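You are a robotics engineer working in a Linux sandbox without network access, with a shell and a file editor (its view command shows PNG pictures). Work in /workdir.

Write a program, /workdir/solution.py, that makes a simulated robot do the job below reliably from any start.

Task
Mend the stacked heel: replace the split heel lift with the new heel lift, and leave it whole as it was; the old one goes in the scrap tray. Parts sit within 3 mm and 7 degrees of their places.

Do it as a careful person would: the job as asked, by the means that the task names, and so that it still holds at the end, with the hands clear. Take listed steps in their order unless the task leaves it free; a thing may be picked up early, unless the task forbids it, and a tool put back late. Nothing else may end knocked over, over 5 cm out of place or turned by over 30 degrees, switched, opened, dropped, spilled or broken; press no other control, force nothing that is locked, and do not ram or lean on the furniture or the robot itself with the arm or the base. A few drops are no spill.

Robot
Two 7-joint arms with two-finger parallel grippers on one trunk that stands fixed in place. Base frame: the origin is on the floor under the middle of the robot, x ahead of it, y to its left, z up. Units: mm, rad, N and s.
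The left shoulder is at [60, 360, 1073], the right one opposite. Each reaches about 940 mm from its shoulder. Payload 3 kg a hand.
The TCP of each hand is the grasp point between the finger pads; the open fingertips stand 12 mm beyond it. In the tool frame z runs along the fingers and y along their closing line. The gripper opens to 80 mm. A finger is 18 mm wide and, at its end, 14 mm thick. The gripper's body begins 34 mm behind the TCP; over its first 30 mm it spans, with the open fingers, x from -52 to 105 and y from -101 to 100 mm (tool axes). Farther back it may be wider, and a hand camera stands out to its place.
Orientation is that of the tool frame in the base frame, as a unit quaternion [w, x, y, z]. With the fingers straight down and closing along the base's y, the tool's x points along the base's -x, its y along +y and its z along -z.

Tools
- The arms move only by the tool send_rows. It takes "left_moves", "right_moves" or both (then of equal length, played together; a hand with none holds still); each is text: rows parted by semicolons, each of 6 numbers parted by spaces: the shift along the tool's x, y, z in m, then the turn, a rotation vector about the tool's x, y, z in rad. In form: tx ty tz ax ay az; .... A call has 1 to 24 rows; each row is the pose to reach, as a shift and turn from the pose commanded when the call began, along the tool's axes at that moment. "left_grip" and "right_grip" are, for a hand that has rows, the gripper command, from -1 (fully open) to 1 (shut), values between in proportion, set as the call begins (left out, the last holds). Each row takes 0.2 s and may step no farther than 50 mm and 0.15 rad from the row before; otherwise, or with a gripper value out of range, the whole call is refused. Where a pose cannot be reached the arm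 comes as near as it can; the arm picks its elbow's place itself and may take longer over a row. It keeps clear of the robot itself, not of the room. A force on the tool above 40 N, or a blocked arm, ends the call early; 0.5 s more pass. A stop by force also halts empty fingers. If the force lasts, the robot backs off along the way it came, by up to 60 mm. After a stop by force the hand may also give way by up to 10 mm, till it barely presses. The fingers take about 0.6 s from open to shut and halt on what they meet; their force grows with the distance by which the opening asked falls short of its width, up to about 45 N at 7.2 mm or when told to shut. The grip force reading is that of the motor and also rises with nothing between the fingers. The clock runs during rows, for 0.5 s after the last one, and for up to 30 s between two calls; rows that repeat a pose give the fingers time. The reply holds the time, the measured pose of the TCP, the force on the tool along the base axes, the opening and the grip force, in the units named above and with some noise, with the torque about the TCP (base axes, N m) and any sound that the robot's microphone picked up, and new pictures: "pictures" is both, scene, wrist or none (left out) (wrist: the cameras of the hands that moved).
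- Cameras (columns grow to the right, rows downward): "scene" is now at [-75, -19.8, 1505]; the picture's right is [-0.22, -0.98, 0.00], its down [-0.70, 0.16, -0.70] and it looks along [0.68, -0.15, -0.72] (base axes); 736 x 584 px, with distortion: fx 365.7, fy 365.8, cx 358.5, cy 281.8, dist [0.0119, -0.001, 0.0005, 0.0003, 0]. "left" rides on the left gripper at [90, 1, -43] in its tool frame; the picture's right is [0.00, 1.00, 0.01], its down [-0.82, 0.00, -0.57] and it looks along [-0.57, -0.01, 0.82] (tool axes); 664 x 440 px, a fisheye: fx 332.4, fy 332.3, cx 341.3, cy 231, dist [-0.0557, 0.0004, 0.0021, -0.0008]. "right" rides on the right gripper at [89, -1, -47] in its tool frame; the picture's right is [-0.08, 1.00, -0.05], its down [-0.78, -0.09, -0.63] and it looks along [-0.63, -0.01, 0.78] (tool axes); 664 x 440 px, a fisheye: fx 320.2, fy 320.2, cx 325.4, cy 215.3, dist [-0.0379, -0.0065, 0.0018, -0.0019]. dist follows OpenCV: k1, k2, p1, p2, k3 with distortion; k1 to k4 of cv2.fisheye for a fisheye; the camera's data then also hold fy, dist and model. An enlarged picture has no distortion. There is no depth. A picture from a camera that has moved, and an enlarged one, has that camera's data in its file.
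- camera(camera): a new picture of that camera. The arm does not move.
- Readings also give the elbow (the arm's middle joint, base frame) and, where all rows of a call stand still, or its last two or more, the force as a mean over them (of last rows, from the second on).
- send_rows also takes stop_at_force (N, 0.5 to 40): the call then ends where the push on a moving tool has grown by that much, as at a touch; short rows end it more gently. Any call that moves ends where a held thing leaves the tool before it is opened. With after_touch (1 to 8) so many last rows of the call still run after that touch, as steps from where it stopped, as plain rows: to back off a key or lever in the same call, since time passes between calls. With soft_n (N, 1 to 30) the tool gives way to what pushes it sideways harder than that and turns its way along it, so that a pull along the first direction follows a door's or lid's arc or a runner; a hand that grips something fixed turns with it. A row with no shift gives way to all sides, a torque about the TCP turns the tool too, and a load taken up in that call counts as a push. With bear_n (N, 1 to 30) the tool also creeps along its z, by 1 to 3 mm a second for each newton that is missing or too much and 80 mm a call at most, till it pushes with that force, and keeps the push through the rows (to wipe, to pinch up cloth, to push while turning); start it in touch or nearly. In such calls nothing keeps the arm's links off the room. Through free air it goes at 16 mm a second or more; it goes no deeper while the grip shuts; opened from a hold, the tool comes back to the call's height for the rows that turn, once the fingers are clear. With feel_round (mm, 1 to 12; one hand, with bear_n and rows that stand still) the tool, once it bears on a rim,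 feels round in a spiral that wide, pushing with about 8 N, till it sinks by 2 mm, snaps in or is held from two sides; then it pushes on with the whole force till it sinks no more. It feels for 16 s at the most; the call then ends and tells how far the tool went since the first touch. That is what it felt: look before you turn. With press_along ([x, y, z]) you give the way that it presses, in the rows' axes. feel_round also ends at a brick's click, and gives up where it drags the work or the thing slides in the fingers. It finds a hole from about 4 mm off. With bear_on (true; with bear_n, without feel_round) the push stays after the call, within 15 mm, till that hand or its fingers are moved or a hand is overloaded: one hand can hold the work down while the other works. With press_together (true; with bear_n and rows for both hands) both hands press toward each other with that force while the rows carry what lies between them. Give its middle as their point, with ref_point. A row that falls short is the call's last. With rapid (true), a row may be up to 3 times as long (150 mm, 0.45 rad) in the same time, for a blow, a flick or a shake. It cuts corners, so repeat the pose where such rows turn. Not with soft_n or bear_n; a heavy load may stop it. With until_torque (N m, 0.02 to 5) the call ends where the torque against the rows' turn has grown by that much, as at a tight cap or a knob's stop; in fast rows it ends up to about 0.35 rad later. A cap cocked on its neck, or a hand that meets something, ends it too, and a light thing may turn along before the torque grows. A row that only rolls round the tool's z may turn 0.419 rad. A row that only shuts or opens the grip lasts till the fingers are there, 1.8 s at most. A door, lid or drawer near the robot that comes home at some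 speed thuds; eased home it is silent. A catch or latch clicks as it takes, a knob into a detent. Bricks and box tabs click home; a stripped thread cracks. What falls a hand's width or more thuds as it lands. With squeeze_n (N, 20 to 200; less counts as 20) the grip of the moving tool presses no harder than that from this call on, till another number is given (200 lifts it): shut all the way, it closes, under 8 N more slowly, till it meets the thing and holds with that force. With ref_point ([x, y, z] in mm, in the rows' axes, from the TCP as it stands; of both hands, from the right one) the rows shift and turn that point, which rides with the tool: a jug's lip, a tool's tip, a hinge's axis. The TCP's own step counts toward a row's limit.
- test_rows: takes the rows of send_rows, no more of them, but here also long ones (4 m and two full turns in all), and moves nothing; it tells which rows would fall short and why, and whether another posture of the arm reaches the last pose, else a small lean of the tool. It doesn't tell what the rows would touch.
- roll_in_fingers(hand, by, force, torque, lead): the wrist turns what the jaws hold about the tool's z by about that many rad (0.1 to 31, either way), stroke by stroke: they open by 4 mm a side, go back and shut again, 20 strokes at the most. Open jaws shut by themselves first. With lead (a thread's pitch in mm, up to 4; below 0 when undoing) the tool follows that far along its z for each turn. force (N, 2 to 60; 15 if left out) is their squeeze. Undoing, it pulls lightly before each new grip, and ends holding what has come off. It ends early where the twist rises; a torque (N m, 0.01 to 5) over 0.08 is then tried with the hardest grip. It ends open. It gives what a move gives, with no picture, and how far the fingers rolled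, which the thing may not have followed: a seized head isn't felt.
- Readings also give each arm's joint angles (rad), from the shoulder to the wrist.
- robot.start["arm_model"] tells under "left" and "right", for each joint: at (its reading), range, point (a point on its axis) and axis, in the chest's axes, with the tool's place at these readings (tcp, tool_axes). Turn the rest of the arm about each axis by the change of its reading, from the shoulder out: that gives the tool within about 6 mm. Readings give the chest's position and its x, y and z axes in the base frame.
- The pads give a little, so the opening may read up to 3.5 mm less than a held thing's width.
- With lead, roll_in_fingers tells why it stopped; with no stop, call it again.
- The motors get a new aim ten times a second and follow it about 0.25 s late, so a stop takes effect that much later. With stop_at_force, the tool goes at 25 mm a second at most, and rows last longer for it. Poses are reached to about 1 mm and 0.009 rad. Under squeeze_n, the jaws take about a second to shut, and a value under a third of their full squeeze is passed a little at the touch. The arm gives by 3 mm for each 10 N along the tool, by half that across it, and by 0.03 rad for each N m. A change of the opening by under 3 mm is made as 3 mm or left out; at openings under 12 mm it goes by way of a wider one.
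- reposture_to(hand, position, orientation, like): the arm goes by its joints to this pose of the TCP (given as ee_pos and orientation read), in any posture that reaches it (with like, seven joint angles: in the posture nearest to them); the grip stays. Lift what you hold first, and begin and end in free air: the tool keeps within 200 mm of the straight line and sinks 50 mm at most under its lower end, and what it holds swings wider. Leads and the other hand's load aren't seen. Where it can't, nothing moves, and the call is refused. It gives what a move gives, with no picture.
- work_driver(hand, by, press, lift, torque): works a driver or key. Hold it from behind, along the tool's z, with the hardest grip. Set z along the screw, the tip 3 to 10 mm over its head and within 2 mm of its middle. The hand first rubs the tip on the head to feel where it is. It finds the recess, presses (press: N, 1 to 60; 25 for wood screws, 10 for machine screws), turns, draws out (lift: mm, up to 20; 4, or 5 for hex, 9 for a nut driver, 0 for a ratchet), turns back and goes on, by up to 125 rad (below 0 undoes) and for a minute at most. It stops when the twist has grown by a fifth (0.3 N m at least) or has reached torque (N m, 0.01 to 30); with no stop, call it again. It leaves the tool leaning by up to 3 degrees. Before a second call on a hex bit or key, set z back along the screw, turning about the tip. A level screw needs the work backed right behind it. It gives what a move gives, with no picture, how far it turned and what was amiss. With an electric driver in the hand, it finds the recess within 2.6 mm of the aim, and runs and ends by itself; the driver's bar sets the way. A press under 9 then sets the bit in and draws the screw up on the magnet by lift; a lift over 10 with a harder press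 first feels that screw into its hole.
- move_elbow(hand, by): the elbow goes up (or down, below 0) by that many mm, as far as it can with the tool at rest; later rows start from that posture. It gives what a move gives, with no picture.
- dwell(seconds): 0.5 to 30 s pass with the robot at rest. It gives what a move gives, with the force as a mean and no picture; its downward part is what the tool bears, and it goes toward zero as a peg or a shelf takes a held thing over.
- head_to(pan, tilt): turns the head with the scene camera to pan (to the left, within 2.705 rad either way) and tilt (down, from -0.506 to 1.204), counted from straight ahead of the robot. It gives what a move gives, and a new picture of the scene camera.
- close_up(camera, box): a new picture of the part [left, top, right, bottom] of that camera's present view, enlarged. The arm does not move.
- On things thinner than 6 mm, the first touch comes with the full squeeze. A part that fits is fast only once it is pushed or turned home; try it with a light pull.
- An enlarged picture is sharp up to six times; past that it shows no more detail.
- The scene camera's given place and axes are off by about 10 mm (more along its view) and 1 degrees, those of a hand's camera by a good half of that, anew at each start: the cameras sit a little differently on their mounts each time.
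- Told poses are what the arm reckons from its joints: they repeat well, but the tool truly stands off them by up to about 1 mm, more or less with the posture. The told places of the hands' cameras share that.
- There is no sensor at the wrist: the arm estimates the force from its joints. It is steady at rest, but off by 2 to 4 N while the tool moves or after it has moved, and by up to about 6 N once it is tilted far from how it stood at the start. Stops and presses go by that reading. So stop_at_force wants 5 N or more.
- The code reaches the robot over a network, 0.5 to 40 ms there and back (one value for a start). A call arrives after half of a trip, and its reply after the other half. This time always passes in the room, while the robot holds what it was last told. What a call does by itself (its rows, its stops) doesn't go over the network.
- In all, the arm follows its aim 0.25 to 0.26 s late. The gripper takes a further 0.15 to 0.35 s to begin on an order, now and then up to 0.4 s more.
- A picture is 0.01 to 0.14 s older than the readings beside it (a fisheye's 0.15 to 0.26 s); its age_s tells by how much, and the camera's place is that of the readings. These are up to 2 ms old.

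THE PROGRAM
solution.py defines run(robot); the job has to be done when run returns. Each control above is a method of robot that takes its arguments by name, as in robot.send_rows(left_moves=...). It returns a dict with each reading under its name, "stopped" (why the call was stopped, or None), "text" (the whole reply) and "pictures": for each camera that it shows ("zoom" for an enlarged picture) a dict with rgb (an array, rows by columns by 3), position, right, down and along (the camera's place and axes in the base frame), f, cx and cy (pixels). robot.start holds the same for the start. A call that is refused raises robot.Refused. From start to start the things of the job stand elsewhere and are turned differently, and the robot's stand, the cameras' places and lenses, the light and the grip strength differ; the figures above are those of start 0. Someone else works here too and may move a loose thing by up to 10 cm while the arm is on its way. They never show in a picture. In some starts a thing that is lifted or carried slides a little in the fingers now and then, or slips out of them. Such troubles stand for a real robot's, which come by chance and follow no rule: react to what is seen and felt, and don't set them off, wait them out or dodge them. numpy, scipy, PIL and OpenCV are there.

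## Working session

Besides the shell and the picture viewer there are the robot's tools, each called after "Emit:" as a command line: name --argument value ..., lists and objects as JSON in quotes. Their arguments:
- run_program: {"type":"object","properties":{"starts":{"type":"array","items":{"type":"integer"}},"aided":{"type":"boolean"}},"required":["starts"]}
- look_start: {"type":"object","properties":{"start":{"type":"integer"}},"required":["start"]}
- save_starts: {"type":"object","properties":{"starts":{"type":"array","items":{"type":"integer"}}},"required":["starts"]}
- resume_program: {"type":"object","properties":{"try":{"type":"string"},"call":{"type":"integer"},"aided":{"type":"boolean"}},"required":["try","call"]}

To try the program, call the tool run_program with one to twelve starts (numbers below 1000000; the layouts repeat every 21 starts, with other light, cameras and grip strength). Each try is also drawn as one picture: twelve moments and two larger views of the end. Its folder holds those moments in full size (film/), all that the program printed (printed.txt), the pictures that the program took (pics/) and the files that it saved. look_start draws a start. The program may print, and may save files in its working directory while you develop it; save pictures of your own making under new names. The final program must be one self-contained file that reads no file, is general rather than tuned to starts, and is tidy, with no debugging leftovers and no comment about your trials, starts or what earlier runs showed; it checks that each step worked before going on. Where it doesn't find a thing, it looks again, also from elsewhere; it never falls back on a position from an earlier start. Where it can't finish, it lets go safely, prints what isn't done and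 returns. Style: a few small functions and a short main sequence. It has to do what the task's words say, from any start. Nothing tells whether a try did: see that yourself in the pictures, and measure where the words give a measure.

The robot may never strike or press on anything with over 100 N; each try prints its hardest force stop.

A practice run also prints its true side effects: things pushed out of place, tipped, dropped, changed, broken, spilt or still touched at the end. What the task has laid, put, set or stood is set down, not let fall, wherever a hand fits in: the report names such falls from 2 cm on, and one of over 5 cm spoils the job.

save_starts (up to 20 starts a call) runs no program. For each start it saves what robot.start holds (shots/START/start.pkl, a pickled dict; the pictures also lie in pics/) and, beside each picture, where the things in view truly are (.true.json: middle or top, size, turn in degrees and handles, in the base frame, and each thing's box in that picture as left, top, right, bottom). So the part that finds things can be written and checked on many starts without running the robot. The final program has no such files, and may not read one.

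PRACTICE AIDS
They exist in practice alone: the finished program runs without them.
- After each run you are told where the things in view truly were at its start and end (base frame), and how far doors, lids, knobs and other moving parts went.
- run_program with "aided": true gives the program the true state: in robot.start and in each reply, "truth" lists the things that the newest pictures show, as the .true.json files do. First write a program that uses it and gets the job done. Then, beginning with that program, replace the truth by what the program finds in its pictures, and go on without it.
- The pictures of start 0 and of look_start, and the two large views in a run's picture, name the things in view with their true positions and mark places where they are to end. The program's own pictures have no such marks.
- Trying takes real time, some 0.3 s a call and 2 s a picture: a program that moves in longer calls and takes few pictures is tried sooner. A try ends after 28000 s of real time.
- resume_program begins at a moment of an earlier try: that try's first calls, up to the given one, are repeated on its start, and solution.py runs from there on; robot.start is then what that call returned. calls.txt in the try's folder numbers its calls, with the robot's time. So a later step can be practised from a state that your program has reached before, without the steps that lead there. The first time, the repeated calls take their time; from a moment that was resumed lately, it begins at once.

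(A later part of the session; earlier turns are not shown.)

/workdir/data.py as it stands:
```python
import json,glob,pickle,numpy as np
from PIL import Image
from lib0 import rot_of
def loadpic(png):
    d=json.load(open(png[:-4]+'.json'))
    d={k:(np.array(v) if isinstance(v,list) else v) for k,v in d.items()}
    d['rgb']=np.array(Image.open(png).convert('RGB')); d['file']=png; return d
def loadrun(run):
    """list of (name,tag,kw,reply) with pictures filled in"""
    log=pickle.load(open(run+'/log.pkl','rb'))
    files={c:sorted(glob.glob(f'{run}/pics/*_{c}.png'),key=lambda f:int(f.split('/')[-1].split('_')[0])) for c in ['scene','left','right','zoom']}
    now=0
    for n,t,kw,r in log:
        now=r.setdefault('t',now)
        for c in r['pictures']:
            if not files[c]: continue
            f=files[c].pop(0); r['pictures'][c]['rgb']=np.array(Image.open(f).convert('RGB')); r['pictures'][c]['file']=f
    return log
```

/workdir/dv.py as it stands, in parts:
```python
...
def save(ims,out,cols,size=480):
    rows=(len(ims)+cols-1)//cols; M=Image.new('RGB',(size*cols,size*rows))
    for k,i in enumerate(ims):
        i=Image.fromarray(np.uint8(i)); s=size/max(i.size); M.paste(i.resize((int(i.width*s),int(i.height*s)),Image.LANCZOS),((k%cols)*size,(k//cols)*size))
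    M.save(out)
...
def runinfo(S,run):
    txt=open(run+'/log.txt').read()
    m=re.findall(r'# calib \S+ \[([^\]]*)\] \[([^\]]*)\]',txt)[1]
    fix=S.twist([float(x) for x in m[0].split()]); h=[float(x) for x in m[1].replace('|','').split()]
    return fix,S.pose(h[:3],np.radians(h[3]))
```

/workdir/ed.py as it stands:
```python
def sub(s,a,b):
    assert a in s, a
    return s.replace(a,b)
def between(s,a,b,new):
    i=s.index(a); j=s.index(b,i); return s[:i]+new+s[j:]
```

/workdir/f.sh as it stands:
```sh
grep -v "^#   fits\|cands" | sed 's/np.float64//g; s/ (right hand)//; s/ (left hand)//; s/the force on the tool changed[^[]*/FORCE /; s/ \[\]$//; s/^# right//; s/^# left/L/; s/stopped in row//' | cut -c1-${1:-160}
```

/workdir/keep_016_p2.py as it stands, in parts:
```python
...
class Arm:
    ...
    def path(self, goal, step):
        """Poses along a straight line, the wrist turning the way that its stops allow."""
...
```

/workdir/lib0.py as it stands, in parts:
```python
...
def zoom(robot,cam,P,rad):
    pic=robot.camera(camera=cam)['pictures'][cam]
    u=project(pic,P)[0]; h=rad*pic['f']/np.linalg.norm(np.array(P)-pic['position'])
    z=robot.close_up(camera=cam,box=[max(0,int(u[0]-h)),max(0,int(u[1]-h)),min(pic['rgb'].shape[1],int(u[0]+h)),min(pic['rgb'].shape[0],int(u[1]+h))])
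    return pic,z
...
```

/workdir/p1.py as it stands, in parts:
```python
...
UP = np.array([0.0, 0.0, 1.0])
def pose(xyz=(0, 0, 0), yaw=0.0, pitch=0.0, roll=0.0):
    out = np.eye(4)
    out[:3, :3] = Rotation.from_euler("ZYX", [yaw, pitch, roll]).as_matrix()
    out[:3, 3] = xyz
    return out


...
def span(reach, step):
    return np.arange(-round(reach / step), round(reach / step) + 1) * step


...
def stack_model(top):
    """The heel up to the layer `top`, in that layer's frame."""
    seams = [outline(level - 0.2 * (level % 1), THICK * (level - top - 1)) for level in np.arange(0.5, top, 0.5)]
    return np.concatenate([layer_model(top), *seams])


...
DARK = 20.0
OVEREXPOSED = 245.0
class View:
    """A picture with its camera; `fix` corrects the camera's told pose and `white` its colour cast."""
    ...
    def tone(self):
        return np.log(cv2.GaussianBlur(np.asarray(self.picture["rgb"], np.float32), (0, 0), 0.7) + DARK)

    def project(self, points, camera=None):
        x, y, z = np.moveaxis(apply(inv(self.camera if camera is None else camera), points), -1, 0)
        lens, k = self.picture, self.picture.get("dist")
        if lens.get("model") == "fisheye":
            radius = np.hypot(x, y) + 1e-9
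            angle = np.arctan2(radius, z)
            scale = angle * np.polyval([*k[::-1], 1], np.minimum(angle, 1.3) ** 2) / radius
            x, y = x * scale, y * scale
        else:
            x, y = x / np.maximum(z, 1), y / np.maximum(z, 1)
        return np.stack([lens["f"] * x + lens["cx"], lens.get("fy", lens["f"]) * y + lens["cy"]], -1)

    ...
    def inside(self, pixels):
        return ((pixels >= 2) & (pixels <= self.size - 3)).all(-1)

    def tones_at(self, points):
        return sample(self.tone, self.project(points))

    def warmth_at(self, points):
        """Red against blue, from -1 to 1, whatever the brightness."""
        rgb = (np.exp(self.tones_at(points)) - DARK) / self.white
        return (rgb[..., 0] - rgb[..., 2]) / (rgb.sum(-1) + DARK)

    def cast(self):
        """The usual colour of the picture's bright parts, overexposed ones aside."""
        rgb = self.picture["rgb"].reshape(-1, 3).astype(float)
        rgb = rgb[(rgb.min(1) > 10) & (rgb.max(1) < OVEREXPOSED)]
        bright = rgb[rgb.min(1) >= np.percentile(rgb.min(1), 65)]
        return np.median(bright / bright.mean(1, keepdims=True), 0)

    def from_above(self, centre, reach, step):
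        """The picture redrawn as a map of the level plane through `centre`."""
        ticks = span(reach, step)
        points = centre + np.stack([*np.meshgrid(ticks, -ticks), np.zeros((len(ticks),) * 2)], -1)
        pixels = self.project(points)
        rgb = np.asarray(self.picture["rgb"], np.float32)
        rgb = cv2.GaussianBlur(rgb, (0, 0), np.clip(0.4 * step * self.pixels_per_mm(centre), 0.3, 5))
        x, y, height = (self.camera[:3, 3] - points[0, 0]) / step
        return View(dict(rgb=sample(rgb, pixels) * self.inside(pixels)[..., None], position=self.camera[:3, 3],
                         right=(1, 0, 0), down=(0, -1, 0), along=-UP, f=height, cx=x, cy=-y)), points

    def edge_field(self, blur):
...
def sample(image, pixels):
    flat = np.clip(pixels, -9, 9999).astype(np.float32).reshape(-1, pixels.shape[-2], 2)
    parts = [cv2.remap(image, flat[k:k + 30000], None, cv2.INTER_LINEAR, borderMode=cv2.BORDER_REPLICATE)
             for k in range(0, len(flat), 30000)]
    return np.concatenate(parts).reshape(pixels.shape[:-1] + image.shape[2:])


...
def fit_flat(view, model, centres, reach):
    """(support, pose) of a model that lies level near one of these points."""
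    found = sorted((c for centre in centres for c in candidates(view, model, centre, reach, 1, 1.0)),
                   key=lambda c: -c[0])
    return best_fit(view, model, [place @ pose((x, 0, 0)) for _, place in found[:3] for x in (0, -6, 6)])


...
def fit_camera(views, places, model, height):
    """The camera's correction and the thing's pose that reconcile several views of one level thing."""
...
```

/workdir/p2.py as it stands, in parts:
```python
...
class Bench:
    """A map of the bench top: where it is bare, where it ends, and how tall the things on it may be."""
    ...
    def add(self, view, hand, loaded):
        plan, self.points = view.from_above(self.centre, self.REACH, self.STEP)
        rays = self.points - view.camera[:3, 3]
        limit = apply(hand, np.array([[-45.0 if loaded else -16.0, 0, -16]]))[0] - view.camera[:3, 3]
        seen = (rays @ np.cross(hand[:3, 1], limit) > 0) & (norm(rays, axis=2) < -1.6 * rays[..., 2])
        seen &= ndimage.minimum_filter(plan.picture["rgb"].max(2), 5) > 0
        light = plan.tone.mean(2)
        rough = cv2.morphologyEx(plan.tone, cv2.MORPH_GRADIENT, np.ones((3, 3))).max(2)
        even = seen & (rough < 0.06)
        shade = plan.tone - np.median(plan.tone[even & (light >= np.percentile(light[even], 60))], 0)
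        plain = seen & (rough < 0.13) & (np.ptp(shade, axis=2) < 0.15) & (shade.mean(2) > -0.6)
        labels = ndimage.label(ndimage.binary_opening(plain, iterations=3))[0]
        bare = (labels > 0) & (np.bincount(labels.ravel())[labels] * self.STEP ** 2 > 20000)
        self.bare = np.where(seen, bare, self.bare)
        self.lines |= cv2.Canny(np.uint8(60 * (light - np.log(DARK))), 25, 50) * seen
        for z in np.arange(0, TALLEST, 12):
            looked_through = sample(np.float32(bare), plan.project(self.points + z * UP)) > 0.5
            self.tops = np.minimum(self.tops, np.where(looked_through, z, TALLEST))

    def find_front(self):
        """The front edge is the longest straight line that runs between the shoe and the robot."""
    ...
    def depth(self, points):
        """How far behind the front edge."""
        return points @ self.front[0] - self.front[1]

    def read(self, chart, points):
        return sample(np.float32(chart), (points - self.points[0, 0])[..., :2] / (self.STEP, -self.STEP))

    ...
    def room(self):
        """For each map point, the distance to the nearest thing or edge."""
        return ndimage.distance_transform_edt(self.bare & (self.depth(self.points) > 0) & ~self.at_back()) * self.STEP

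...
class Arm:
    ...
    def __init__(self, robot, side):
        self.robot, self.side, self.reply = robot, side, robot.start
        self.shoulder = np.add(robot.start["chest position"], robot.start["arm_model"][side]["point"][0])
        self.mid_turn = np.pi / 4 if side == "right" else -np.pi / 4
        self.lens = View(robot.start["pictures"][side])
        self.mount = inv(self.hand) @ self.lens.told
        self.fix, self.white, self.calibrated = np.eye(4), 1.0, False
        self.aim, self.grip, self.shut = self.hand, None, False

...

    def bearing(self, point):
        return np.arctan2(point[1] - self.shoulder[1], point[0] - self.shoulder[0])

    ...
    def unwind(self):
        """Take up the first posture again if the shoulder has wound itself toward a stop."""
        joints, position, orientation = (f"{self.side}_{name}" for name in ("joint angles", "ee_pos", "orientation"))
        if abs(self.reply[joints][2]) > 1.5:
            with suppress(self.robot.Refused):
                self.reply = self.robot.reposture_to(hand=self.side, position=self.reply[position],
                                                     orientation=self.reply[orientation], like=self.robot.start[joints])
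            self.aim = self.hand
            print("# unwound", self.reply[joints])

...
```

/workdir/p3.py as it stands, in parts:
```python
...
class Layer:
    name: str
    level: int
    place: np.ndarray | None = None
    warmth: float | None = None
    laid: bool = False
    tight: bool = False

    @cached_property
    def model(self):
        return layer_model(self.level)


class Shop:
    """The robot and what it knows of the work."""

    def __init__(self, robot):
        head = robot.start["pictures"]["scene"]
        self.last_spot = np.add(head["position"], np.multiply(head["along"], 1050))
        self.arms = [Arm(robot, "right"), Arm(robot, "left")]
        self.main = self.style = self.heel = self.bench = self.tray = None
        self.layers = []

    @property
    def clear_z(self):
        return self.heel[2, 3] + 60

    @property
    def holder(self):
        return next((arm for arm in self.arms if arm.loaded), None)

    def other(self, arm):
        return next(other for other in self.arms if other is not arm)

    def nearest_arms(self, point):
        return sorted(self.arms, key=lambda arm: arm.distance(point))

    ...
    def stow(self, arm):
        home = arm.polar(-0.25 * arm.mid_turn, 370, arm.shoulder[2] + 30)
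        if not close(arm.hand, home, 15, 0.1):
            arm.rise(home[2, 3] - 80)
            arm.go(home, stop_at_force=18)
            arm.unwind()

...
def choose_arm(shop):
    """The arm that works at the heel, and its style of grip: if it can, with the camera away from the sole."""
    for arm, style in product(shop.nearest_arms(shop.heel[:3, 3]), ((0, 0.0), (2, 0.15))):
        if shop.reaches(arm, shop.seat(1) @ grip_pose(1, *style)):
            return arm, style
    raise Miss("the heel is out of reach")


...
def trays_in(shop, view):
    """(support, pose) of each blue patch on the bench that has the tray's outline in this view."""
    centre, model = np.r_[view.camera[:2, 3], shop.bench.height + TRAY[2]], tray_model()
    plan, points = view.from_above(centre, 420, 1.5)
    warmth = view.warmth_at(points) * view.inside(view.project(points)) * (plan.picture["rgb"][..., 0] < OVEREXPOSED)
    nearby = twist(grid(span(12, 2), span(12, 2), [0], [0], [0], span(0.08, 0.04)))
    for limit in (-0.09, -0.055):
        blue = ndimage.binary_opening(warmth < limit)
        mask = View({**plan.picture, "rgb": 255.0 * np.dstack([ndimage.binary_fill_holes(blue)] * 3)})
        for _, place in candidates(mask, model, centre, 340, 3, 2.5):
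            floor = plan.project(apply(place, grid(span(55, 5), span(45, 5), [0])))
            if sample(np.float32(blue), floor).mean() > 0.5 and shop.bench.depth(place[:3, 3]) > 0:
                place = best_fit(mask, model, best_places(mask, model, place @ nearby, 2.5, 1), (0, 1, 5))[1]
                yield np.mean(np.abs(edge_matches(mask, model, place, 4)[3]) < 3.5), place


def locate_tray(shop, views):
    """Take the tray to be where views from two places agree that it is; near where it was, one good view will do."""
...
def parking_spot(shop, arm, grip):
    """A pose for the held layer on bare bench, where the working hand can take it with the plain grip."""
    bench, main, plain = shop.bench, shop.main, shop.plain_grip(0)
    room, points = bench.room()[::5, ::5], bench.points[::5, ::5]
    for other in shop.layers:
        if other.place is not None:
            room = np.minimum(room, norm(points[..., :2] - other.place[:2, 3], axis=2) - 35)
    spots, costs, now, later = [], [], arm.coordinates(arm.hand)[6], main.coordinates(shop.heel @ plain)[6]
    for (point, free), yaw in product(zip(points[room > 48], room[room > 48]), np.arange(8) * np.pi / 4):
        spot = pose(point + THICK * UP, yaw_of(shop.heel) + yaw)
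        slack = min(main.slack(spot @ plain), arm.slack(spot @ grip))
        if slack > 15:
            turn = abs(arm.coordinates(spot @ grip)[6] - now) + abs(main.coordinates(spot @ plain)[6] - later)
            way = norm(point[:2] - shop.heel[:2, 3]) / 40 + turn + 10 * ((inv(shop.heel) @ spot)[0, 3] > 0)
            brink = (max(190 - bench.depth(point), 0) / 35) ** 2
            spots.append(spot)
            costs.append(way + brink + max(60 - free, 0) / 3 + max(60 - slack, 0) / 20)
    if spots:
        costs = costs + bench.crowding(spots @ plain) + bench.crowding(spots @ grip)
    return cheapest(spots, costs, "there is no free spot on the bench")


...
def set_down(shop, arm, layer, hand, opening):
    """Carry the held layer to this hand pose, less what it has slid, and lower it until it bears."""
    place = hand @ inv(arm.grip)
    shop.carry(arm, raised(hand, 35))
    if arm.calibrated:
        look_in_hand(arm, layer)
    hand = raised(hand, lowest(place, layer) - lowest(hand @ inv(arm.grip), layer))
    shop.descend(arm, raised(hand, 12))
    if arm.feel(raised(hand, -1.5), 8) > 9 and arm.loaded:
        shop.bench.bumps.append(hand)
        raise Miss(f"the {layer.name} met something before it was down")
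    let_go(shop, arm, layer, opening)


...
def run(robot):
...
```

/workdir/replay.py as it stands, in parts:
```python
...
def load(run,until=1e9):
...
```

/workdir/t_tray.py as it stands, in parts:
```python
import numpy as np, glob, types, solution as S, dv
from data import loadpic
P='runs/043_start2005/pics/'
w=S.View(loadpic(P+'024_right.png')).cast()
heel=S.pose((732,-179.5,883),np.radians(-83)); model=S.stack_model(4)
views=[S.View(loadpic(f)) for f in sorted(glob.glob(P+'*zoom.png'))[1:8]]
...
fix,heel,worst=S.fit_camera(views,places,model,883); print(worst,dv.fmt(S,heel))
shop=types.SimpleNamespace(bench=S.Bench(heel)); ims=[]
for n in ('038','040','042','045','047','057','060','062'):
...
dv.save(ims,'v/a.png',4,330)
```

```bash
cd /workdir && cmp solution.py keep_final_b.py && echo same; cat runs/044_start2005/printed.txt | cut -c1-140 | head -8; tail -75 runs/044_start2005/calls.txt | tr '\n' ';'; ls runs/044_start2005/pics/*.png | xargs -n1 basename | tr '\n' ' '; cat harness.py; cat rec.py
```

```text
same
Trying again: the right hand did not arrive (stopped in row 9 (right hand): the held thing left the tool; the commanded pose is now the meas
Trying again: the right hand did not arrive (stopped in row 11 (right hand): the held thing left the tool; the commanded pose is now the mea
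Trying again: the right hand did not arrive (stopped in row 12 (right hand): the held thing left the tool; the commanded pose is now the mea
Trying again: there is no free spot on the bench
Trying again: there is no free spot on the bench
Trying again: there is no free spot on the bench
Trying again: there is no free spot on the bench
Trying again: there is no free spot on the bench
157 418.0 s send_rows;158 418.0 s close_up;159 420.7 s send_rows;160 420.7 s close_up;161 423.7 s send_rows;162 425.4 s send_rows;163 427.1 s send_rows;164 431.4 s send_rows;165 435.3 s send_rows;166 439.2 s send_rows;167 440.2 s send_rows;168 440.2 s close_up;169 441.4 s send_rows;170 443.5 s send_rows;171 446.6 s send_rows;172 449.7 s send_rows;173 451.0 s send_rows;174 452.8 s send_rows;175 452.8 s close_up;176 456.8 s send_rows;177 457.7 s send_rows;178 460.9 s send_rows;179 467.4 s send_rows;180 467.4 s close_up;181 470.1 s send_rows;182 470.2 s close_up;183 473.2 s send_rows;184 474.9 s send_rows;185 476.6 s send_rows;186 479.8 s send_rows;187 482.6 s send_rows;188 484.5 s send_rows;189 485.6 s send_rows;190 486.6 s send_rows;191 486.6 s close_up;192 489.0 s close_up;193 491.4 s close_up;194 494.1 s close_up;195 500.4 s send_rows;196 500.4 s camera;197 506.9 s close_up;198 519.2 s send_rows;199 522.1 s send_rows;200 528.4 s send_rows;201 528.4 s close_up;202 531.1 s send_rows;203 531.1 s close_up;204 534.3 s send_rows;205 536.0 s send_rows;206 537.7 s send_rows;207 540.0 s send_rows;208 541.7 s send_rows;209 545.0 s send_rows;210 545.0 s close_up;211 549.5 s send_rows;212 553.7 s send_rows;213 557.6 s send_rows;214 558.7 s send_rows;215 561.0 s send_rows;216 563.1 s send_rows;217 564.8 s send_rows;218 566.9 s send_rows;219 570.2 s send_rows;220 571.3 s send_rows;221 586.3 s send_rows;222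 591.0 s send_rows;223 595.2 s send_rows;224 600.4 s send_rows;225 605.3 s send_rows;226 610.2 s send_rows;227 614.9 s send_rows;228 619.6 s send_rows;229 624.3 s send_rows;230 625.6 s send_rows;231 627.4 s send_rows;000_left.png 000_right.png 000_scene.png 004_right.png 005_zoom.png 008_zoom.png 011_zoom.png 013_zoom.png 016_zoom.png 018_zoom.png 021_zoom.png 023_zoom.png 024_right.png 035_right.png 038_right.png 040_right.png 042_right.png 045_right.png 047_right.png 051_right.png 052_zoom.png 066_zoom.png 069_zoom.png 071_zoom.png 079_zoom.png 084_zoom.png 090_zoom.png 092_zoom.png 102_right.png 103_zoom.png 108_zoom.png 110_zoom.png 120_right.png 121_zoom.png 126_zoom.png 128_zoom.png 135_zoom.png 140_zoom.png 145_zoom.png 147_zoom.png 154_zoom.png 159_zoom.png 165_zoom.png 167_zoom.png 174_zoom.png 179_zoom.png 182_right.png 188_zoom.png 190_zoom.png 199_zoom.png 207_zoom.png 212_zoom.png 214_zoom.png 224_zoom.png 225_zoom.png 226_zoom.png 227_zoom.png 230_right.png 231_zoom.png 236_zoom.png 238_zoom.png 245_zoom.png """python3 harness.py RUN BODYFILE -> solution.py that rebuilds the shop of RUN (for resume_program) and runs body(shop)"""
import sys,pickle,os,numpy as np
os.system('sh build.sh')
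import solution as S, dv
run='runs/'+sys.argv[1]; fix,heel=dv.runinfo(S,run); st=pickle.load(open(run+'/log.pkl','rb'))[0][3]
am={s:{'point':[[float(v) for v in st['arm_model'][s]['point'][0]]]} for s in ('left','right')}
src=''.join(open(f).read() for f in ('p1.py','p2.py','p3.py'))+f'''
def run(robot):
    st=dict(robot.dwell(seconds=0.5)); st['arm_model']={am}; st['chest position']={[float(v) for v in st['chest position']]}
    st['pictures']={{c:robot.camera(camera=c)['pictures'][c] for c in ('left','right','scene')}}
    st['left_joint angles'],st['right_joint angles']={[float(v) for v in st['left_joint angles']]},{[float(v) for v in st['right_joint angles']]}
    robot.start=st
    shop=Shop(robot); shop.heel=np.array({heel.tolist()}); shop.main,shop.style=choose_arm(shop); a=shop.main
    a.fix=np.array({fix.tolist()}); a.calibrated=True; a.white=a.look().cast()
    a.jaws(80); shop.bench=Bench(shop.heel)
    views=[overlook(shop, point, 130) for point in sweep(shop)]; shop.bench.find_front()
    locate_tray(shop, chain(views, search(shop, shop.bench.centre)))
    try: body(shop)
    except Miss as why: print('Not done',why)
    leave(shop)
'''+open(sys.argv[2]).read()+open('rec.py').read()
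open('solution.py','w').write(src)

import sys as _sys, pickle as _pickle
class _Rec:
    """development wrapper: logs every call"""
    def __init__(s,robot):
        s._r=robot; s.start=robot.start; s.Refused=robot.Refused; s.log=[]; s.tag=''
        s._keep('start',{},robot.start)
    def _keep(s,name,kw,r):
        d={k:v for k,v in r.items() if k!='pictures'}
        d['pictures']={c:{k:v for k,v in p.items() if k!='rgb'} for c,p in r.get('pictures',{}).items()}
        s.log.append((name,s.tag,kw,d))
    def __getattr__(s,name):
        def f(**kw):
            r=getattr(s._r,name)(**kw); s._keep(name,kw,r); return r
        return f
_run=run
def run(robot):
    r=_Rec(robot); old=_sys.stdout; _sys.stdout=open('log.txt','w')
    try: _run(r)
    finally:
        _sys.stdout.close(); _sys.stdout=old; _pickle.dump(r.log,open('log.pkl','wb'))
        print('\n'.join(l.strip().replace('Trying again','T').replace('did not arrive (stopped in','')[:85] for l in open('log.txt') if not l.startswith(('#',' ')))[-600:])
def show(T):
    e=np.degrees(Rotation.from_matrix(T[:3,:3]).as_euler('ZYX'))
    return '[%.1f %.1f %.1f | %.1f %.1f %.1f]'%(*T[:3,3],*e)
```

View /workdir/runs/044_start2005/film.png

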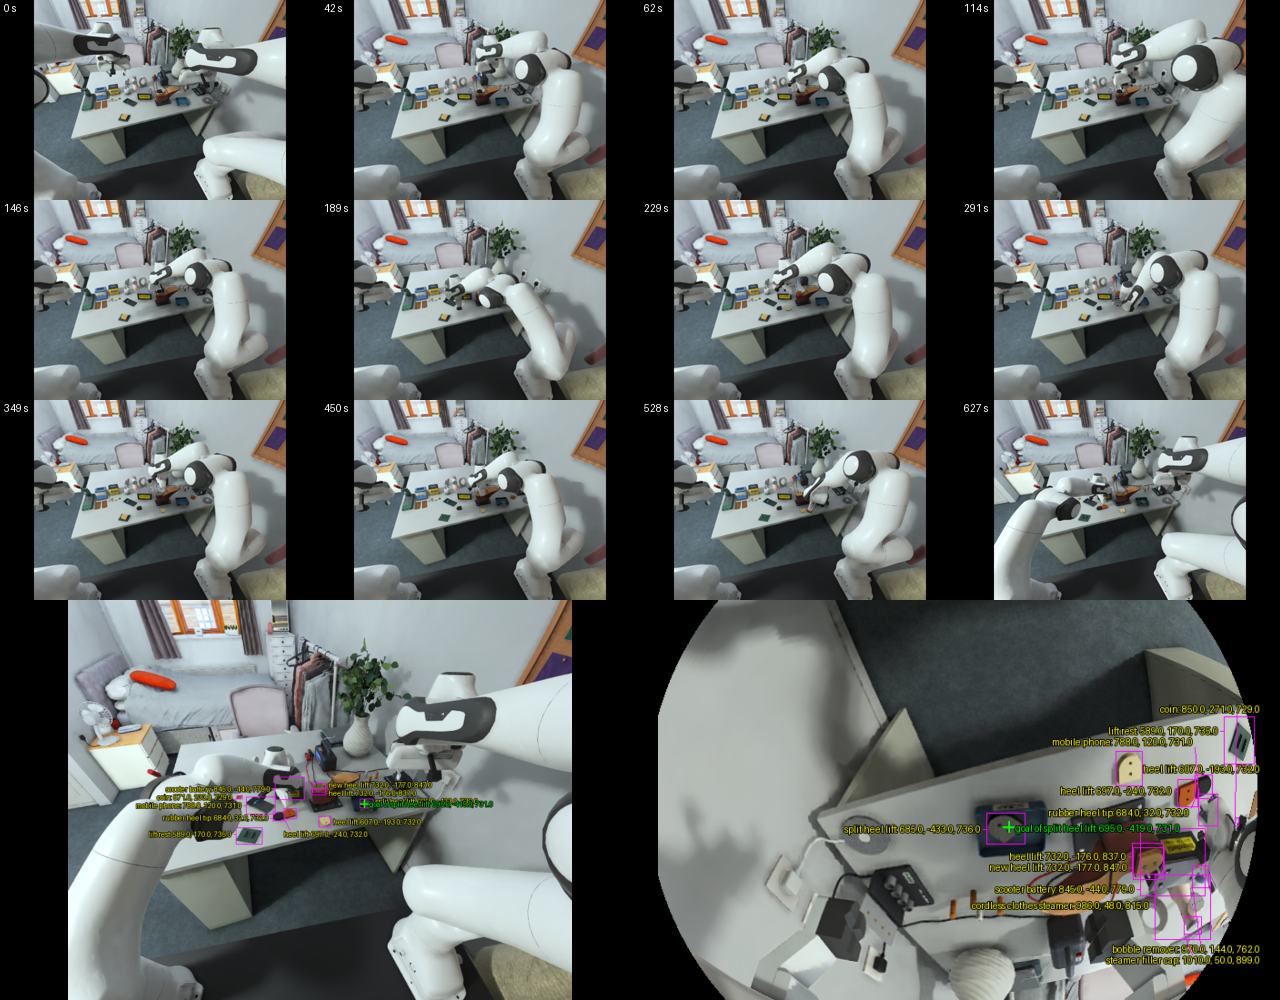

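View /workdir/runs/044_start2013/film.png

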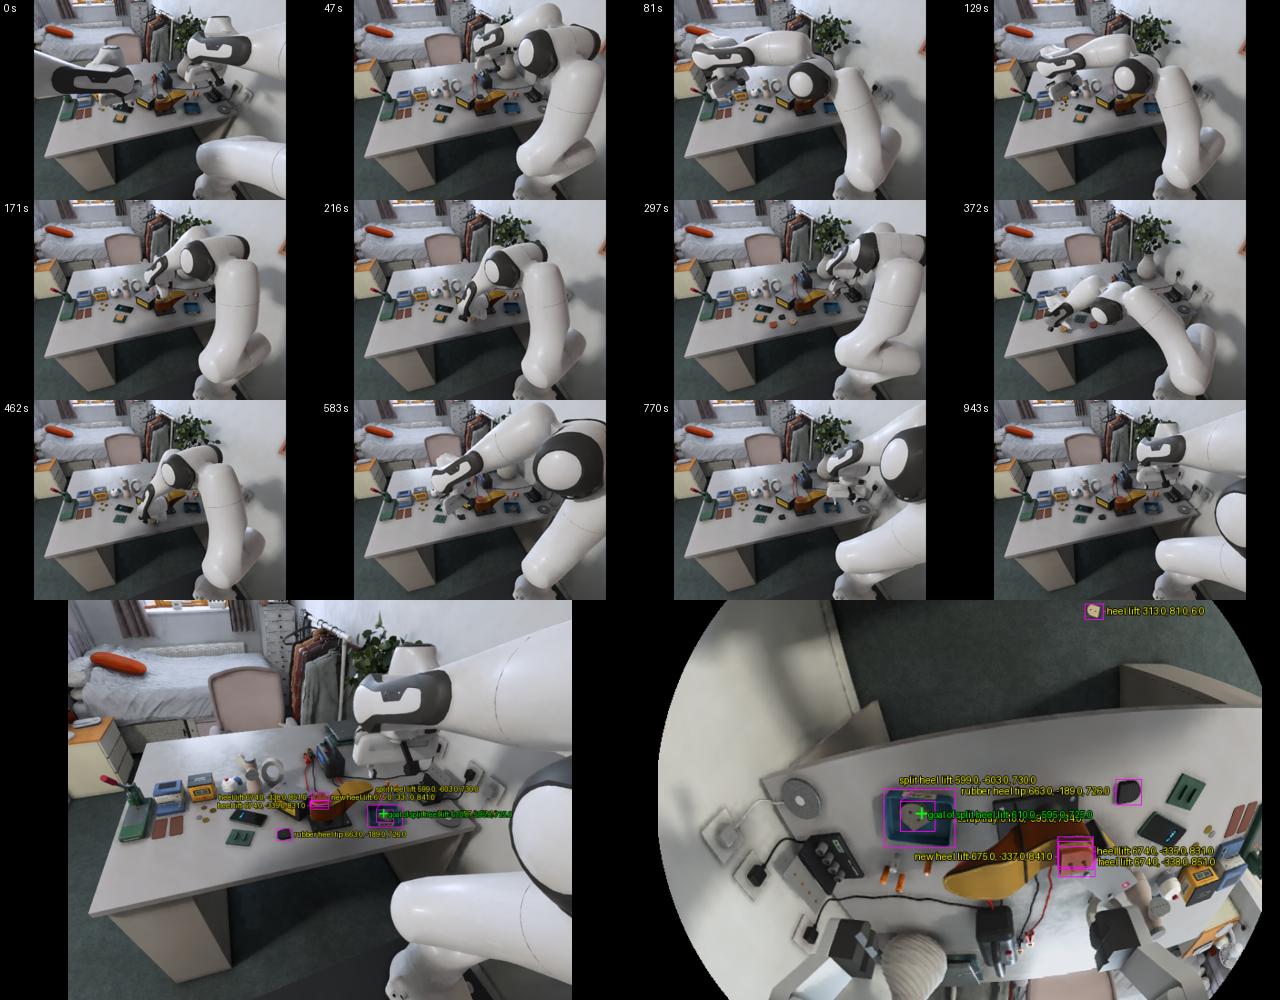

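```bash
cd /workdir && cat > t_map.py <<'EOF'
import numpy as np, glob, types, pickle, os, solution as S, dv
from data import loadpic
P='runs/044_start2005/pics/'
w=S.View(loadpic(P+'024_right.png')).cast()
if not os.path.exists('v/c2005.pkl'):
    heel=S.pose((732,-179.5,883),np.radians(-83)); model=S.stack_model(4)
    views=[S.View(loadpic(f)) for f in sorted(glob.glob(P+'*zoom.png'))[1:8]]
    places=[S.fit_flat(v,model,heel[:3,3]+np.outer(S.span(12,6),S.UP),35)[1] for v in views]
    pickle.dump(S.fit_camera(views,places,model,883),open('v/c2005.pkl','wb'))
fix,heel,worst=pickle.load(open('v/c2005.pkl','rb'))
st=pickle.load(open('shots/2005/start.pkl','rb'))
shop=S.Shop(types.SimpleNamespace(start=st)); shop.heel=heel; shop.main,shop.style=S.choose_arm(shop); shop.bench=b=S.Bench(heel); ims=[]
def crop(a): return np.rot90(a[100:400,180:380])
for n in ('038','040','042','045','047','051','102','120','182','230'):
    v=S.View(loadpic(P+n+'_right.png'),fix,w); b.add(v,v.told@np.linalg.inv(shop.main.mount),False)
    if n=='047': b.find_front()
    if n in('051','230'):
        plan,_=v.from_above(b.centre,b.REACH,b.STEP)
        ims+=[crop(plan.picture['rgb']),crop(np.dstack([b.bare*120+(b.room()>48)*135,b.bare*120,b.tops]))]
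dv.save([np.vstack(ims[:2]),np.vstack(ims[2:])],'v/a.png',2,700)
EOF
ls shots/2005 2>&1 | head -3
```

```text
ls: cannot access 'shots/2005': No such file or directory
```

Emit:
save_starts --starts '[2005]'

```text
shots/2005: start.pkl, pics/000_scene.true.json, pics/000_right.true.json, pics/000_left.true.json
```

```bash
cd /workdir && python3 t_map.py
```

```text
(no output)
```

View /workdir/v/a.png

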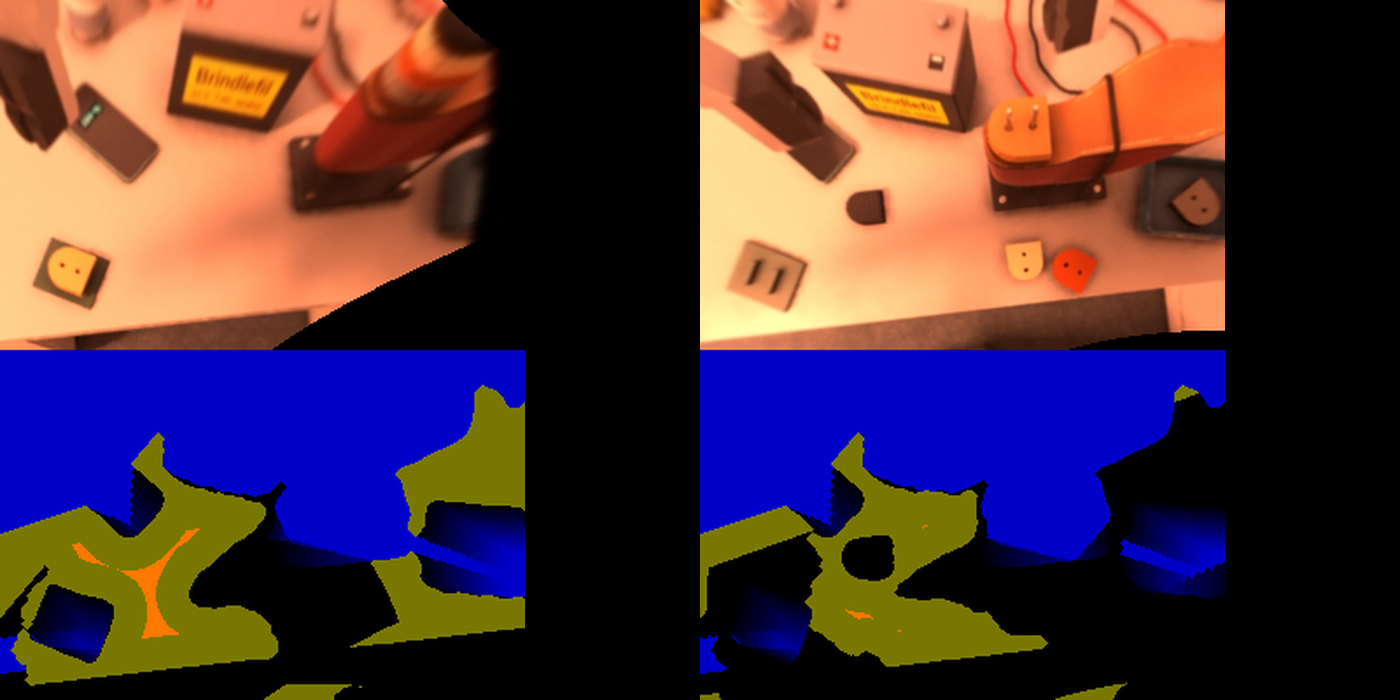

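```bash
cd /workdir && cat > e5.py <<'EOF'
from ed import *
s=open('p1.py').read()
s=sub(s,'''    def project(self, points, camera=None):
''','''    @cached_property
    def balanced(self):
        """The picture without its colour cast; an overexposed channel counts as no darker than the others."""
        rgb = np.exp(self.tone) - DARK
        neutral = np.float32(rgb / self.white)
        return np.where(rgb < OVEREXPOSED, neutral, neutral.max(2, keepdims=True))

    def project(self, points, camera=None):
''')
s=sub(s,'''        rgb = (np.exp(self.tones_at(points)) - DARK) / self.white
''','''        rgb = sample(self.balanced, self.project(points))
''')
s=sub(s,'''        return View(dict(rgb=sample(rgb, pixels) * self.inside(pixels)[..., None], position=self.camera[:3, 3],
                         right=(1, 0, 0), down=(0, -1, 0), along=-UP, f=height, cx=x, cy=-y)), points
''','''        plan = dict(rgb=sample(rgb, pixels) * self.inside(pixels)[..., None], position=self.camera[:3, 3],
                    right=(1, 0, 0), down=(0, -1, 0), along=-UP, f=height, cx=x, cy=-y)
        return View(plan, white=self.white), points
''')
open('p1.py','w').write(s)
s=open('p2.py').read()
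s=sub(s,'''        light = plan.tone.mean(2)
''','''        light, colour = plan.tone.mean(2), np.log(plan.balanced + DARK)
''')
s=sub(s,'shade = plan.tone - np.median(plan.tone[even','shade = colour - np.median(colour[even')
s=sub(s,'''    def bearing(self, point):
''','''    @property
    def has_moved(self):
        return self.reply is not self.start

    def bearing(self, point):
''')
s=sub(s,'''        self.robot, self.side, self.reply = robot, side, robot.start
        self.shoulder = np.add(robot.start["chest position"], robot.start["arm_model"][side]["point"][0])
''','''        self.robot, self.side = robot, side
        self.start = self.reply = robot.start
        self.shoulder = np.add(self.start["chest position"], self.start["arm_model"][side]["point"][0])
''')
s=sub(s,'View(robot.start["pictures"][side])','View(self.start["pictures"][side])')
s=sub(s,'like=self.robot.start[joints]','like=self.start[joints]')
open('p2.py','w').write(s)
s=open('p3.py').read()
s=sub(s,' * (plan.picture["rgb"][..., 0] < OVEREXPOSED)','')
s=sub(s,'zip(points[room > 48], room[room > 48])','zip(points[room > 40], room[room > 40])')
s=sub(s,'''costs.append(way + brink + max(60 - free, 0) / 3 + max(60 - slack, 0) / 20)''','''costs.append(way + brink + np.interp(free, (40, 48, 60), (200, 4, 0)) + max(60 - slack, 0) / 20)''')
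s=sub(s,'''            if arm.calibrated:
                shop.stow(arm)''','''            if arm.has_moved:
                shop.stow(arm)''')
open('p3.py','w').write(s)
EOF
python3 e5.py; python3 final.py; python3 t_map.py; sed -i 's/shop=types.SimpleNamespace(bench=S.Bench(heel)); ims=\[\]/shop=types.SimpleNamespace(bench=S.Bench(heel)); shop.bench.front=(np.array([1.,0,0]),560); ims=[]/; s#v/a.png#v/b.png#' t_tray.py; python3 t_tray.py | sed 's/np.float64//g; s/754.00 | 0.00 0.00//g' | cut -c1-200
python3 - <<'EOF'
import glob,json
for f in sorted(glob.glob('/workdir/runs/044_start2013/pics/*.json'))[42:62]:
    d=json.load(open(f)); print(f.split('/')[-1],d['position'],[round(x,2) for x in d['along']])
EOF
```

```text
unused: ['__init__', 'run']
undefined: []
long: []
1432 lines
2.1380125513103394 [731.71 -179.58 883.00 | 0.00 0.00 -83.27]
038 []
040 [((0.2), '[683.19 -367.81  102.96]')]
042 [((0.35), '[690.01 -420.84  80.13]'), ((0.67), '[693.10 -414.67  85.02]')]
045 [((0.4), '[682.12 -421.53  93.27]'), ((0.96), '[693.50 -417.94  84.66]')]
047 [((0.5), '[685.22 -410.59  79.48]'), ((0.77), '[698.71 -413.25  84.51]')]
057 [((0.41), '[693.64 -421.56  85.02]'), ((0.15), '[695.36 -446.04  84.60]'), ((0.74), '[694.99 -419.34  83.87]')]
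060 [((0.88), '[693.39 -418.49  85.24]'), ((1.0), '[695.68 -419.22  84.43]')]
062 [((0.73), '[695.40 -415.97  85.21]'), ((0.79), '[698.06 -414.14  85.37]')]
168_zoom.json [710.2, 16.8, 850.2] [-0.31, 0.45, -0.84]
174_zoom.json [594.6, 150.3, 838.6] [0.31, -0.45, -0.84]
177_zoom.json [593.8, 149.1, 794.3] [0.31, -0.45, -0.84]
184_zoom.json [678.8, -254.4, 943.2] [-0.1, -0.54, -0.83]
192_zoom.json [680.0, -254.7, 963.6] [-0.11, -0.54, -0.83]
198_zoom.json [526.8, -108.0, 839.1] [0.54, -0.1, -0.84]
200_zoom.json [525.8, -107.7, 793.6] [0.54, -0.1, -0.84]
206_zoom.json [679.4, -252.9, 944.0] [-0.11, -0.54, -0.83]
213_zoom.json [679.4, -252.5, 968.6] [-0.11, -0.55, -0.83]
218_zoom.json [529.9, -187.3, 840.0] [0.31, -0.45, -0.84]
220_zoom.json [529.7, -187.1, 793.7] [0.31, -0.45, -0.83]
229_zoom.json [679.1, -250.2, 979.9] [-0.1, -0.54, -0.83]
230_zoom.json [679.1, -250.3, 980.0] [-0.1, -0.54, -0.83]
231_zoom.json [679.1, -250.3, 980.0] [-0.1, -0.54, -0.83]
233_right.json [559.3, -283.7, 1068.3] [0.23, -0.02, -0.97]
234_zoom.json [559.2, -283.6, 1068.2] [0.23, -0.02, -0.97]
236_zoom.json [559.2, -283.6, 1068.2] [0.23, -0.02, -0.97]
238_right.json [529.2, 1.8, 1068.0] [0.21, 0.09, -0.97]
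239_zoom.json [529.2, 1.6, 1068.1] [0.21, 0.09, -0.97]
241_right.json [589.1, -120.9, 1067.6] [0.23, 0.05, -0.97]
```

View /workdir/v/a.png

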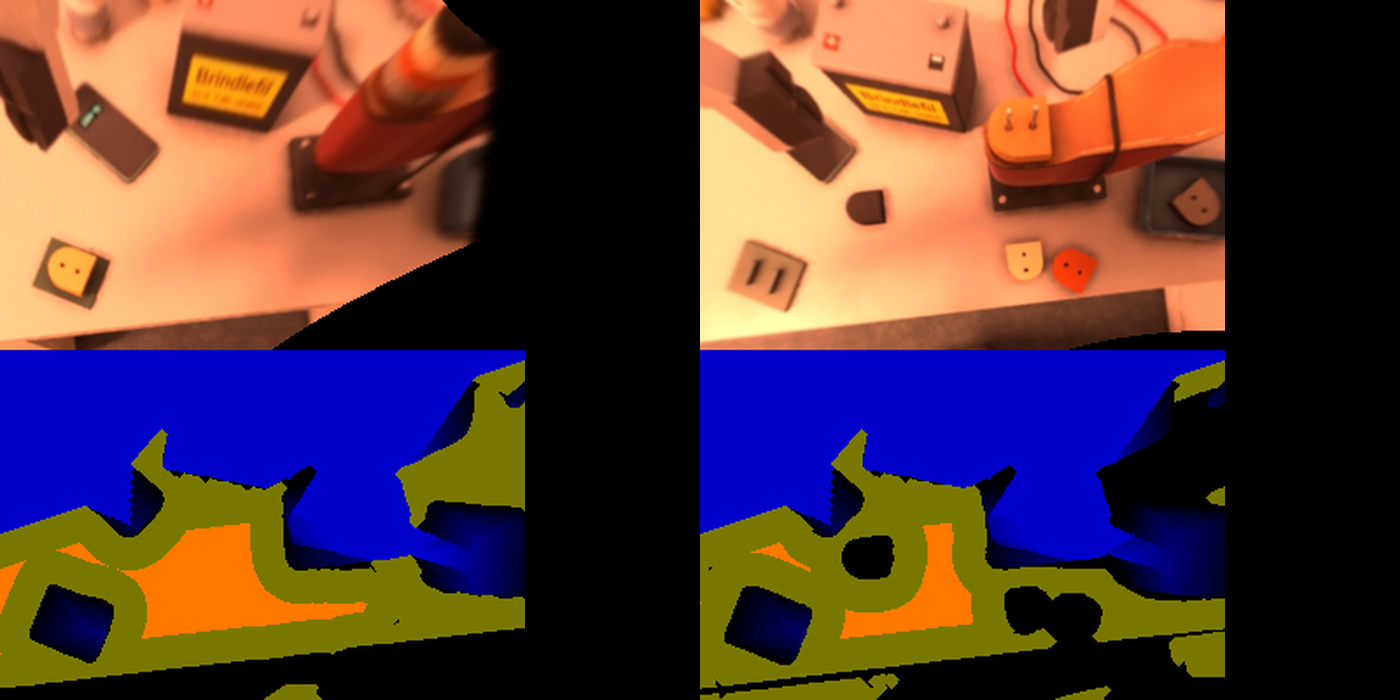

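```bash
cd /workdir && cat > t_map2.py <<'EOF'
import numpy as np, glob, re, os, types, pickle, solution as S, keep_final_b as O, dv
from data import loadpic
from multiprocessing import Pool
def one(run):
    fix,heel=dv.runinfo(S,run); st=pickle.load(open(run+'/log.pkl','rb'))[0][3]
    for c in st['pictures']: st['pictures'][c]['rgb']=loadpic(f'{run}/pics/000_{c}.png')['rgb']
    files=sorted(glob.glob(run+'/pics/*_right.png')+glob.glob(run+'/pics/*_left.png'))
    zooms=sorted(glob.glob(run+'/pics/*_zoom.png'))
    files=[f for f in files if f>zooms[7]][:7]
    res=[]
    for M in (O,S):
        shop=M.Shop(types.SimpleNamespace(start=st)); shop.heel=heel; shop.main,_=M.choose_arm(shop); shop.bench=b=M.Bench(heel)
        w=M.View(loadpic(files[1])).cast(); views=[M.View(loadpic(f),fix,w) for f in files[2:]]
        for v in views: b.add(v,v.told@np.linalg.inv(shop.main.mount),False)
        b.find_front()
        try: M.locate_tray(shop,views)
        except M.Miss: pass
        res.append((b.room()>48,b.tops,shop.tray))
    (r0,t0,a),(r1,t1,c)=res; near=(np.linalg.norm(b.points-b.centre,axis=2)<450)&(b.depth(b.points)<300)
    return run.split('start')[1],int(r0.sum()),int((r1&~r0).sum()),int((r0&~r1).sum()),int(((t1<t0-30)&near).sum()),(a is None,c is None) if a is None or c is None else round(float(np.linalg.norm((a-c)[:3,3])),1)
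runs=[r for k in ('040','031','029','028','021') for r in sorted(glob.glob(f'runs/{k}_*'))]
with Pool(4) as p: print('start, room, gained, lost, tops lowered, tray shift:',p.map(one,runs))
EOF
python3 t_map2.py; cat slips.py; python3 slips.py 2>&1 | tail -70 | cut -c1-150
```

```text
import glob,pickle,numpy as np,re
for f in sorted(glob.glob('runs/0[12]*/log.txt')):
    L=open(f).read().split('\n')
    cal=[l for l in L if l.startswith('# calib')]
    fr=[l for l in L if l.startswith('# front')]
    if not cal: continue
    m=re.findall(r'\[([-\d.]+) ([-\d.]+) ([-\d.]+) \| ([-\d.]+)',cal[-1])
    if not m: continue
    heel=np.array(m[-1],float)
    c,s=np.cos(np.radians(heel[3])),np.sin(np.radians(heel[3]))
    def rel(p): d=p[:2]-heel[:2]; return np.array([c*d[0]+s*d[1],-s*d[0]+c*d[1],p[2]-heel[2]+155]).round().astype(int)
    for i,l in enumerate(L):
        if l.startswith('# right') and 'held thing left' in l:
            p=np.array(re.findall(r'-> \[([-\d.]+) ([-\d.]+) ([-\d.]+)',l)[0],float)
            nx=next((x for x in L[i:] if x.startswith('# again') and float(re.findall(r' (0\.\d+) \[',x)[0])>0.58),None)
            if nx:
                q=np.array(re.findall(r'\[([-\d.]+) ([-\d.]+) ([-\d.]+) \| ([-\d.]+) ([-\d.]+) ([-\d.]+)',nx)[0],float)
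                print(f[5:-8],nx[8:16],rel(p),'->',rel(q),'d',int(np.linalg.norm(p[:2]-q[:2])),q[4:].round())
            else: print(f[5:-8],rel(p),'lost')
012_start3 [-331  -52   78] lost
013_start5 lift 4 0 [-98 -98  25] -> [ -1   0 146] d 138 [0. 0.]
013_start5 split li [  2  -1 171] -> [  0   0 125] d 2 [0. 0.]
013_start5 lift 4 0 [-201 -105  157] -> [-205 -104   10] d 4 [0. 0.]
013_start5 lift 4 0 [-205 -106   54] -> [ -4   0 140] d 227 [0. 0.]
015_start3 lift 3 0 [ 30 -52 214] -> [  19 -143   11] d 91 [0. 0.]
016_start14 rubber t [  3  -1 209] -> [  6  -8 160] d 7 [ 6. 15.]
016_start15 rubber t [-122  -88  184] -> [-124  -88   10] d 3 [0. 0.]
016_start17 lift 3 0 [ 71 -61 216] -> [-116   21    9] d 203 [0. 0.]
016_start17 new lift [-199  -55  215] -> [-244  -56   16] d 45 [12.  0.]
016_start7 lift 3 0 [ 352 -104  162] -> [ 10   0 135] d 357 [0. 0.]
020_start14 rubber t [-72 -13 187] -> [-215  -12   10] d 142 [0. 0.]
020_start14 lift 4 0 [-113  -54  160] -> [-82 -74  12] d 37 [0. 0.]
020_start17 split li [179  -8 187] -> [143  -5 163] d 36 [0. 0.]
021_start21 lift 3 0 [  2  -1 170] -> [ -1   0 137] d 3 [0. 0.]
021_start21 lift 3 0 [-100  -30  182] -> [-87 -32  10] d 13 [ 1. -0.]
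021_start21 lift 4 0 [ 56  -2 188] -> [ 49  -3 129] d 7 [-23. -14.]
021_start22 split li [266 -32 186] -> [304 -47   7] d 41 [ -0. 180.]
021_start23 rubber t [  2   0 175] -> [ -1   0 156] d 3 [0. 0.]
021_start33 lift 3 0 [-124  -29   94] -> [-135  -28   21] d 10 [0. 0.]
021_start33 lift 4 0 [-90 -93 114] -> [-105  -96   12] d 15 [0. 0.]
021_start40 lift 3 0 [-87 -31 186] -> [  2  -2 116] d 93 [ -0. 180.]
029_start50 lift 3 0 [  3   0 168] -> [  0   0 136] d 3 [0. 0.]
029_start50 rubber t [-113  -58  142] -> [-116  -58   11] d 3 [ 0. -0.]multiprocessing.pool.RemoteTraceback: 
"""
Traceback (most recent call last):
  File "/workdir/t_map2.py", line 5, in one
    fix,heel=dv.runinfo(S,run); st=pickle.load(open(run+'/log.pkl','rb'))[0][3]
             ~~~~~~~~~~^^^^^^^
  File "/workdir/dv.py", line 23, in runinfo
    m=re.findall(r'# calib \S+ \[([^\]]*)\] \[([^\]]*)\]',txt)[1]
      ~~~~~~~~~~~~~~~~~~~~~~~~~~~~~~~~~~~~~~~~~~~~~~~~~~~~~~~~^^^
IndexError: list index out of range
"""

The above exception was the direct cause of the following exception:

Traceback (most recent call last):
  File "/workdir/t_map2.py", line 22, in <module>
    with Pool(4) as p: print('start, room, gained, lost, tops lowered, tray shift:',p.map(one,runs))
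                                                                                    ~~~~~^^^^^^^^^^
IndexError: list index out of range
```

```bash
cd /workdir && sed -i "s#^runs=\[\(.*\)\]\$#runs=[\1 if '\# front' in open(r+'/log.txt').read()]#" t_map2.py && python3 t_map2.py 2>&1 | tail -5; python3 final.py; python3 -c "import solution"; cp solution.py keep_final_c.py
```

```text
start, room, gained, lost, tops lowered, tray shift: [('1005', 6742, 0, 0, 0, 0.1), ('1011', 5833, 0, 0, 0, 0.1), ('1012', 7936, 0, 0, 0, 0.3), ('1013', 5654, 0, 0, 0, 0.0), ('1014', 8706, 0, 0, 0, 0.0), ('1015', 6632, 0, 0, 0, 0.1), ('1016', 5773, 0, 0, 0, 2.7), ('114', 10340, 0, 0, 0, 0.2), ('1001', 6413, 0, 0, 0, 0.1), ('1002', 8599, 0, 0, 0, 0.2), ('1003', 6661, 0, 0, 0, 0.9), ('1004', 8525, 0, 0, 0, 0.9), ('1005', 6609, 0, 0, 0, 1.1), ('1006', 5674, 0, 0, 0, 0.1), ('1007', 8070, 0, 13, 0, 0.3), ('1008', 5904, 0, 0, 0, 0.1), ('1009', 6655, 0, 0, 0, 0.0), ('1010', 7183, 0, 0, 0, 0.1), ('114', 10272, 0, 0, 0, 0.1), ('175', 11495, 0, 0, 0, 0.0), ('114', 10420, 0, 0, 0, 0.2), ('175', 11520, 0, 0, 0, (True, True)), ('261', 10653, 0, 0, 0, 0.0), ('49', 11072, 0, 0, 0, (True, True)), ('50', 8868, 0, 0, 0, 0.3), ('93', 8189, 0, 0, 0, 0.2), ('22', 4484, 1478, 919, 0, 0.2), ('27', 10470, 0, 0, 0, 0.0), ('30', 10686, 0, 0, 0, 0.2), ('49', 11021, 0, 0, 0, (True, True)), ('60', 10482, 0, 0, 0, 0.0), ('69', 7066, 0, 0, 0, 0.0), ('21', 4605, 0, 0, 0, 0.4), ('22', 7149, 169, 0, 0, 0.2), ('23', 7530, 0, 0, 0, 0.1), ('29', 5628, 0, 0, 0, 0.0), ('31', 5636, 0, 0, 0, 0.0), ('32', 6775, 0, 0, 0, (True, True)), ('33', 5397, 0, 0, 0, 0.8), ('34', 9573, 0, 0, 0, 0.0), ('37', 8203, 0, 0, 0, 0.0), ('40', 5380, 0, 0, 0, 0.3)]
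unused: ['__init__', 'run']
undefined: []
long: []
1432 lines
```

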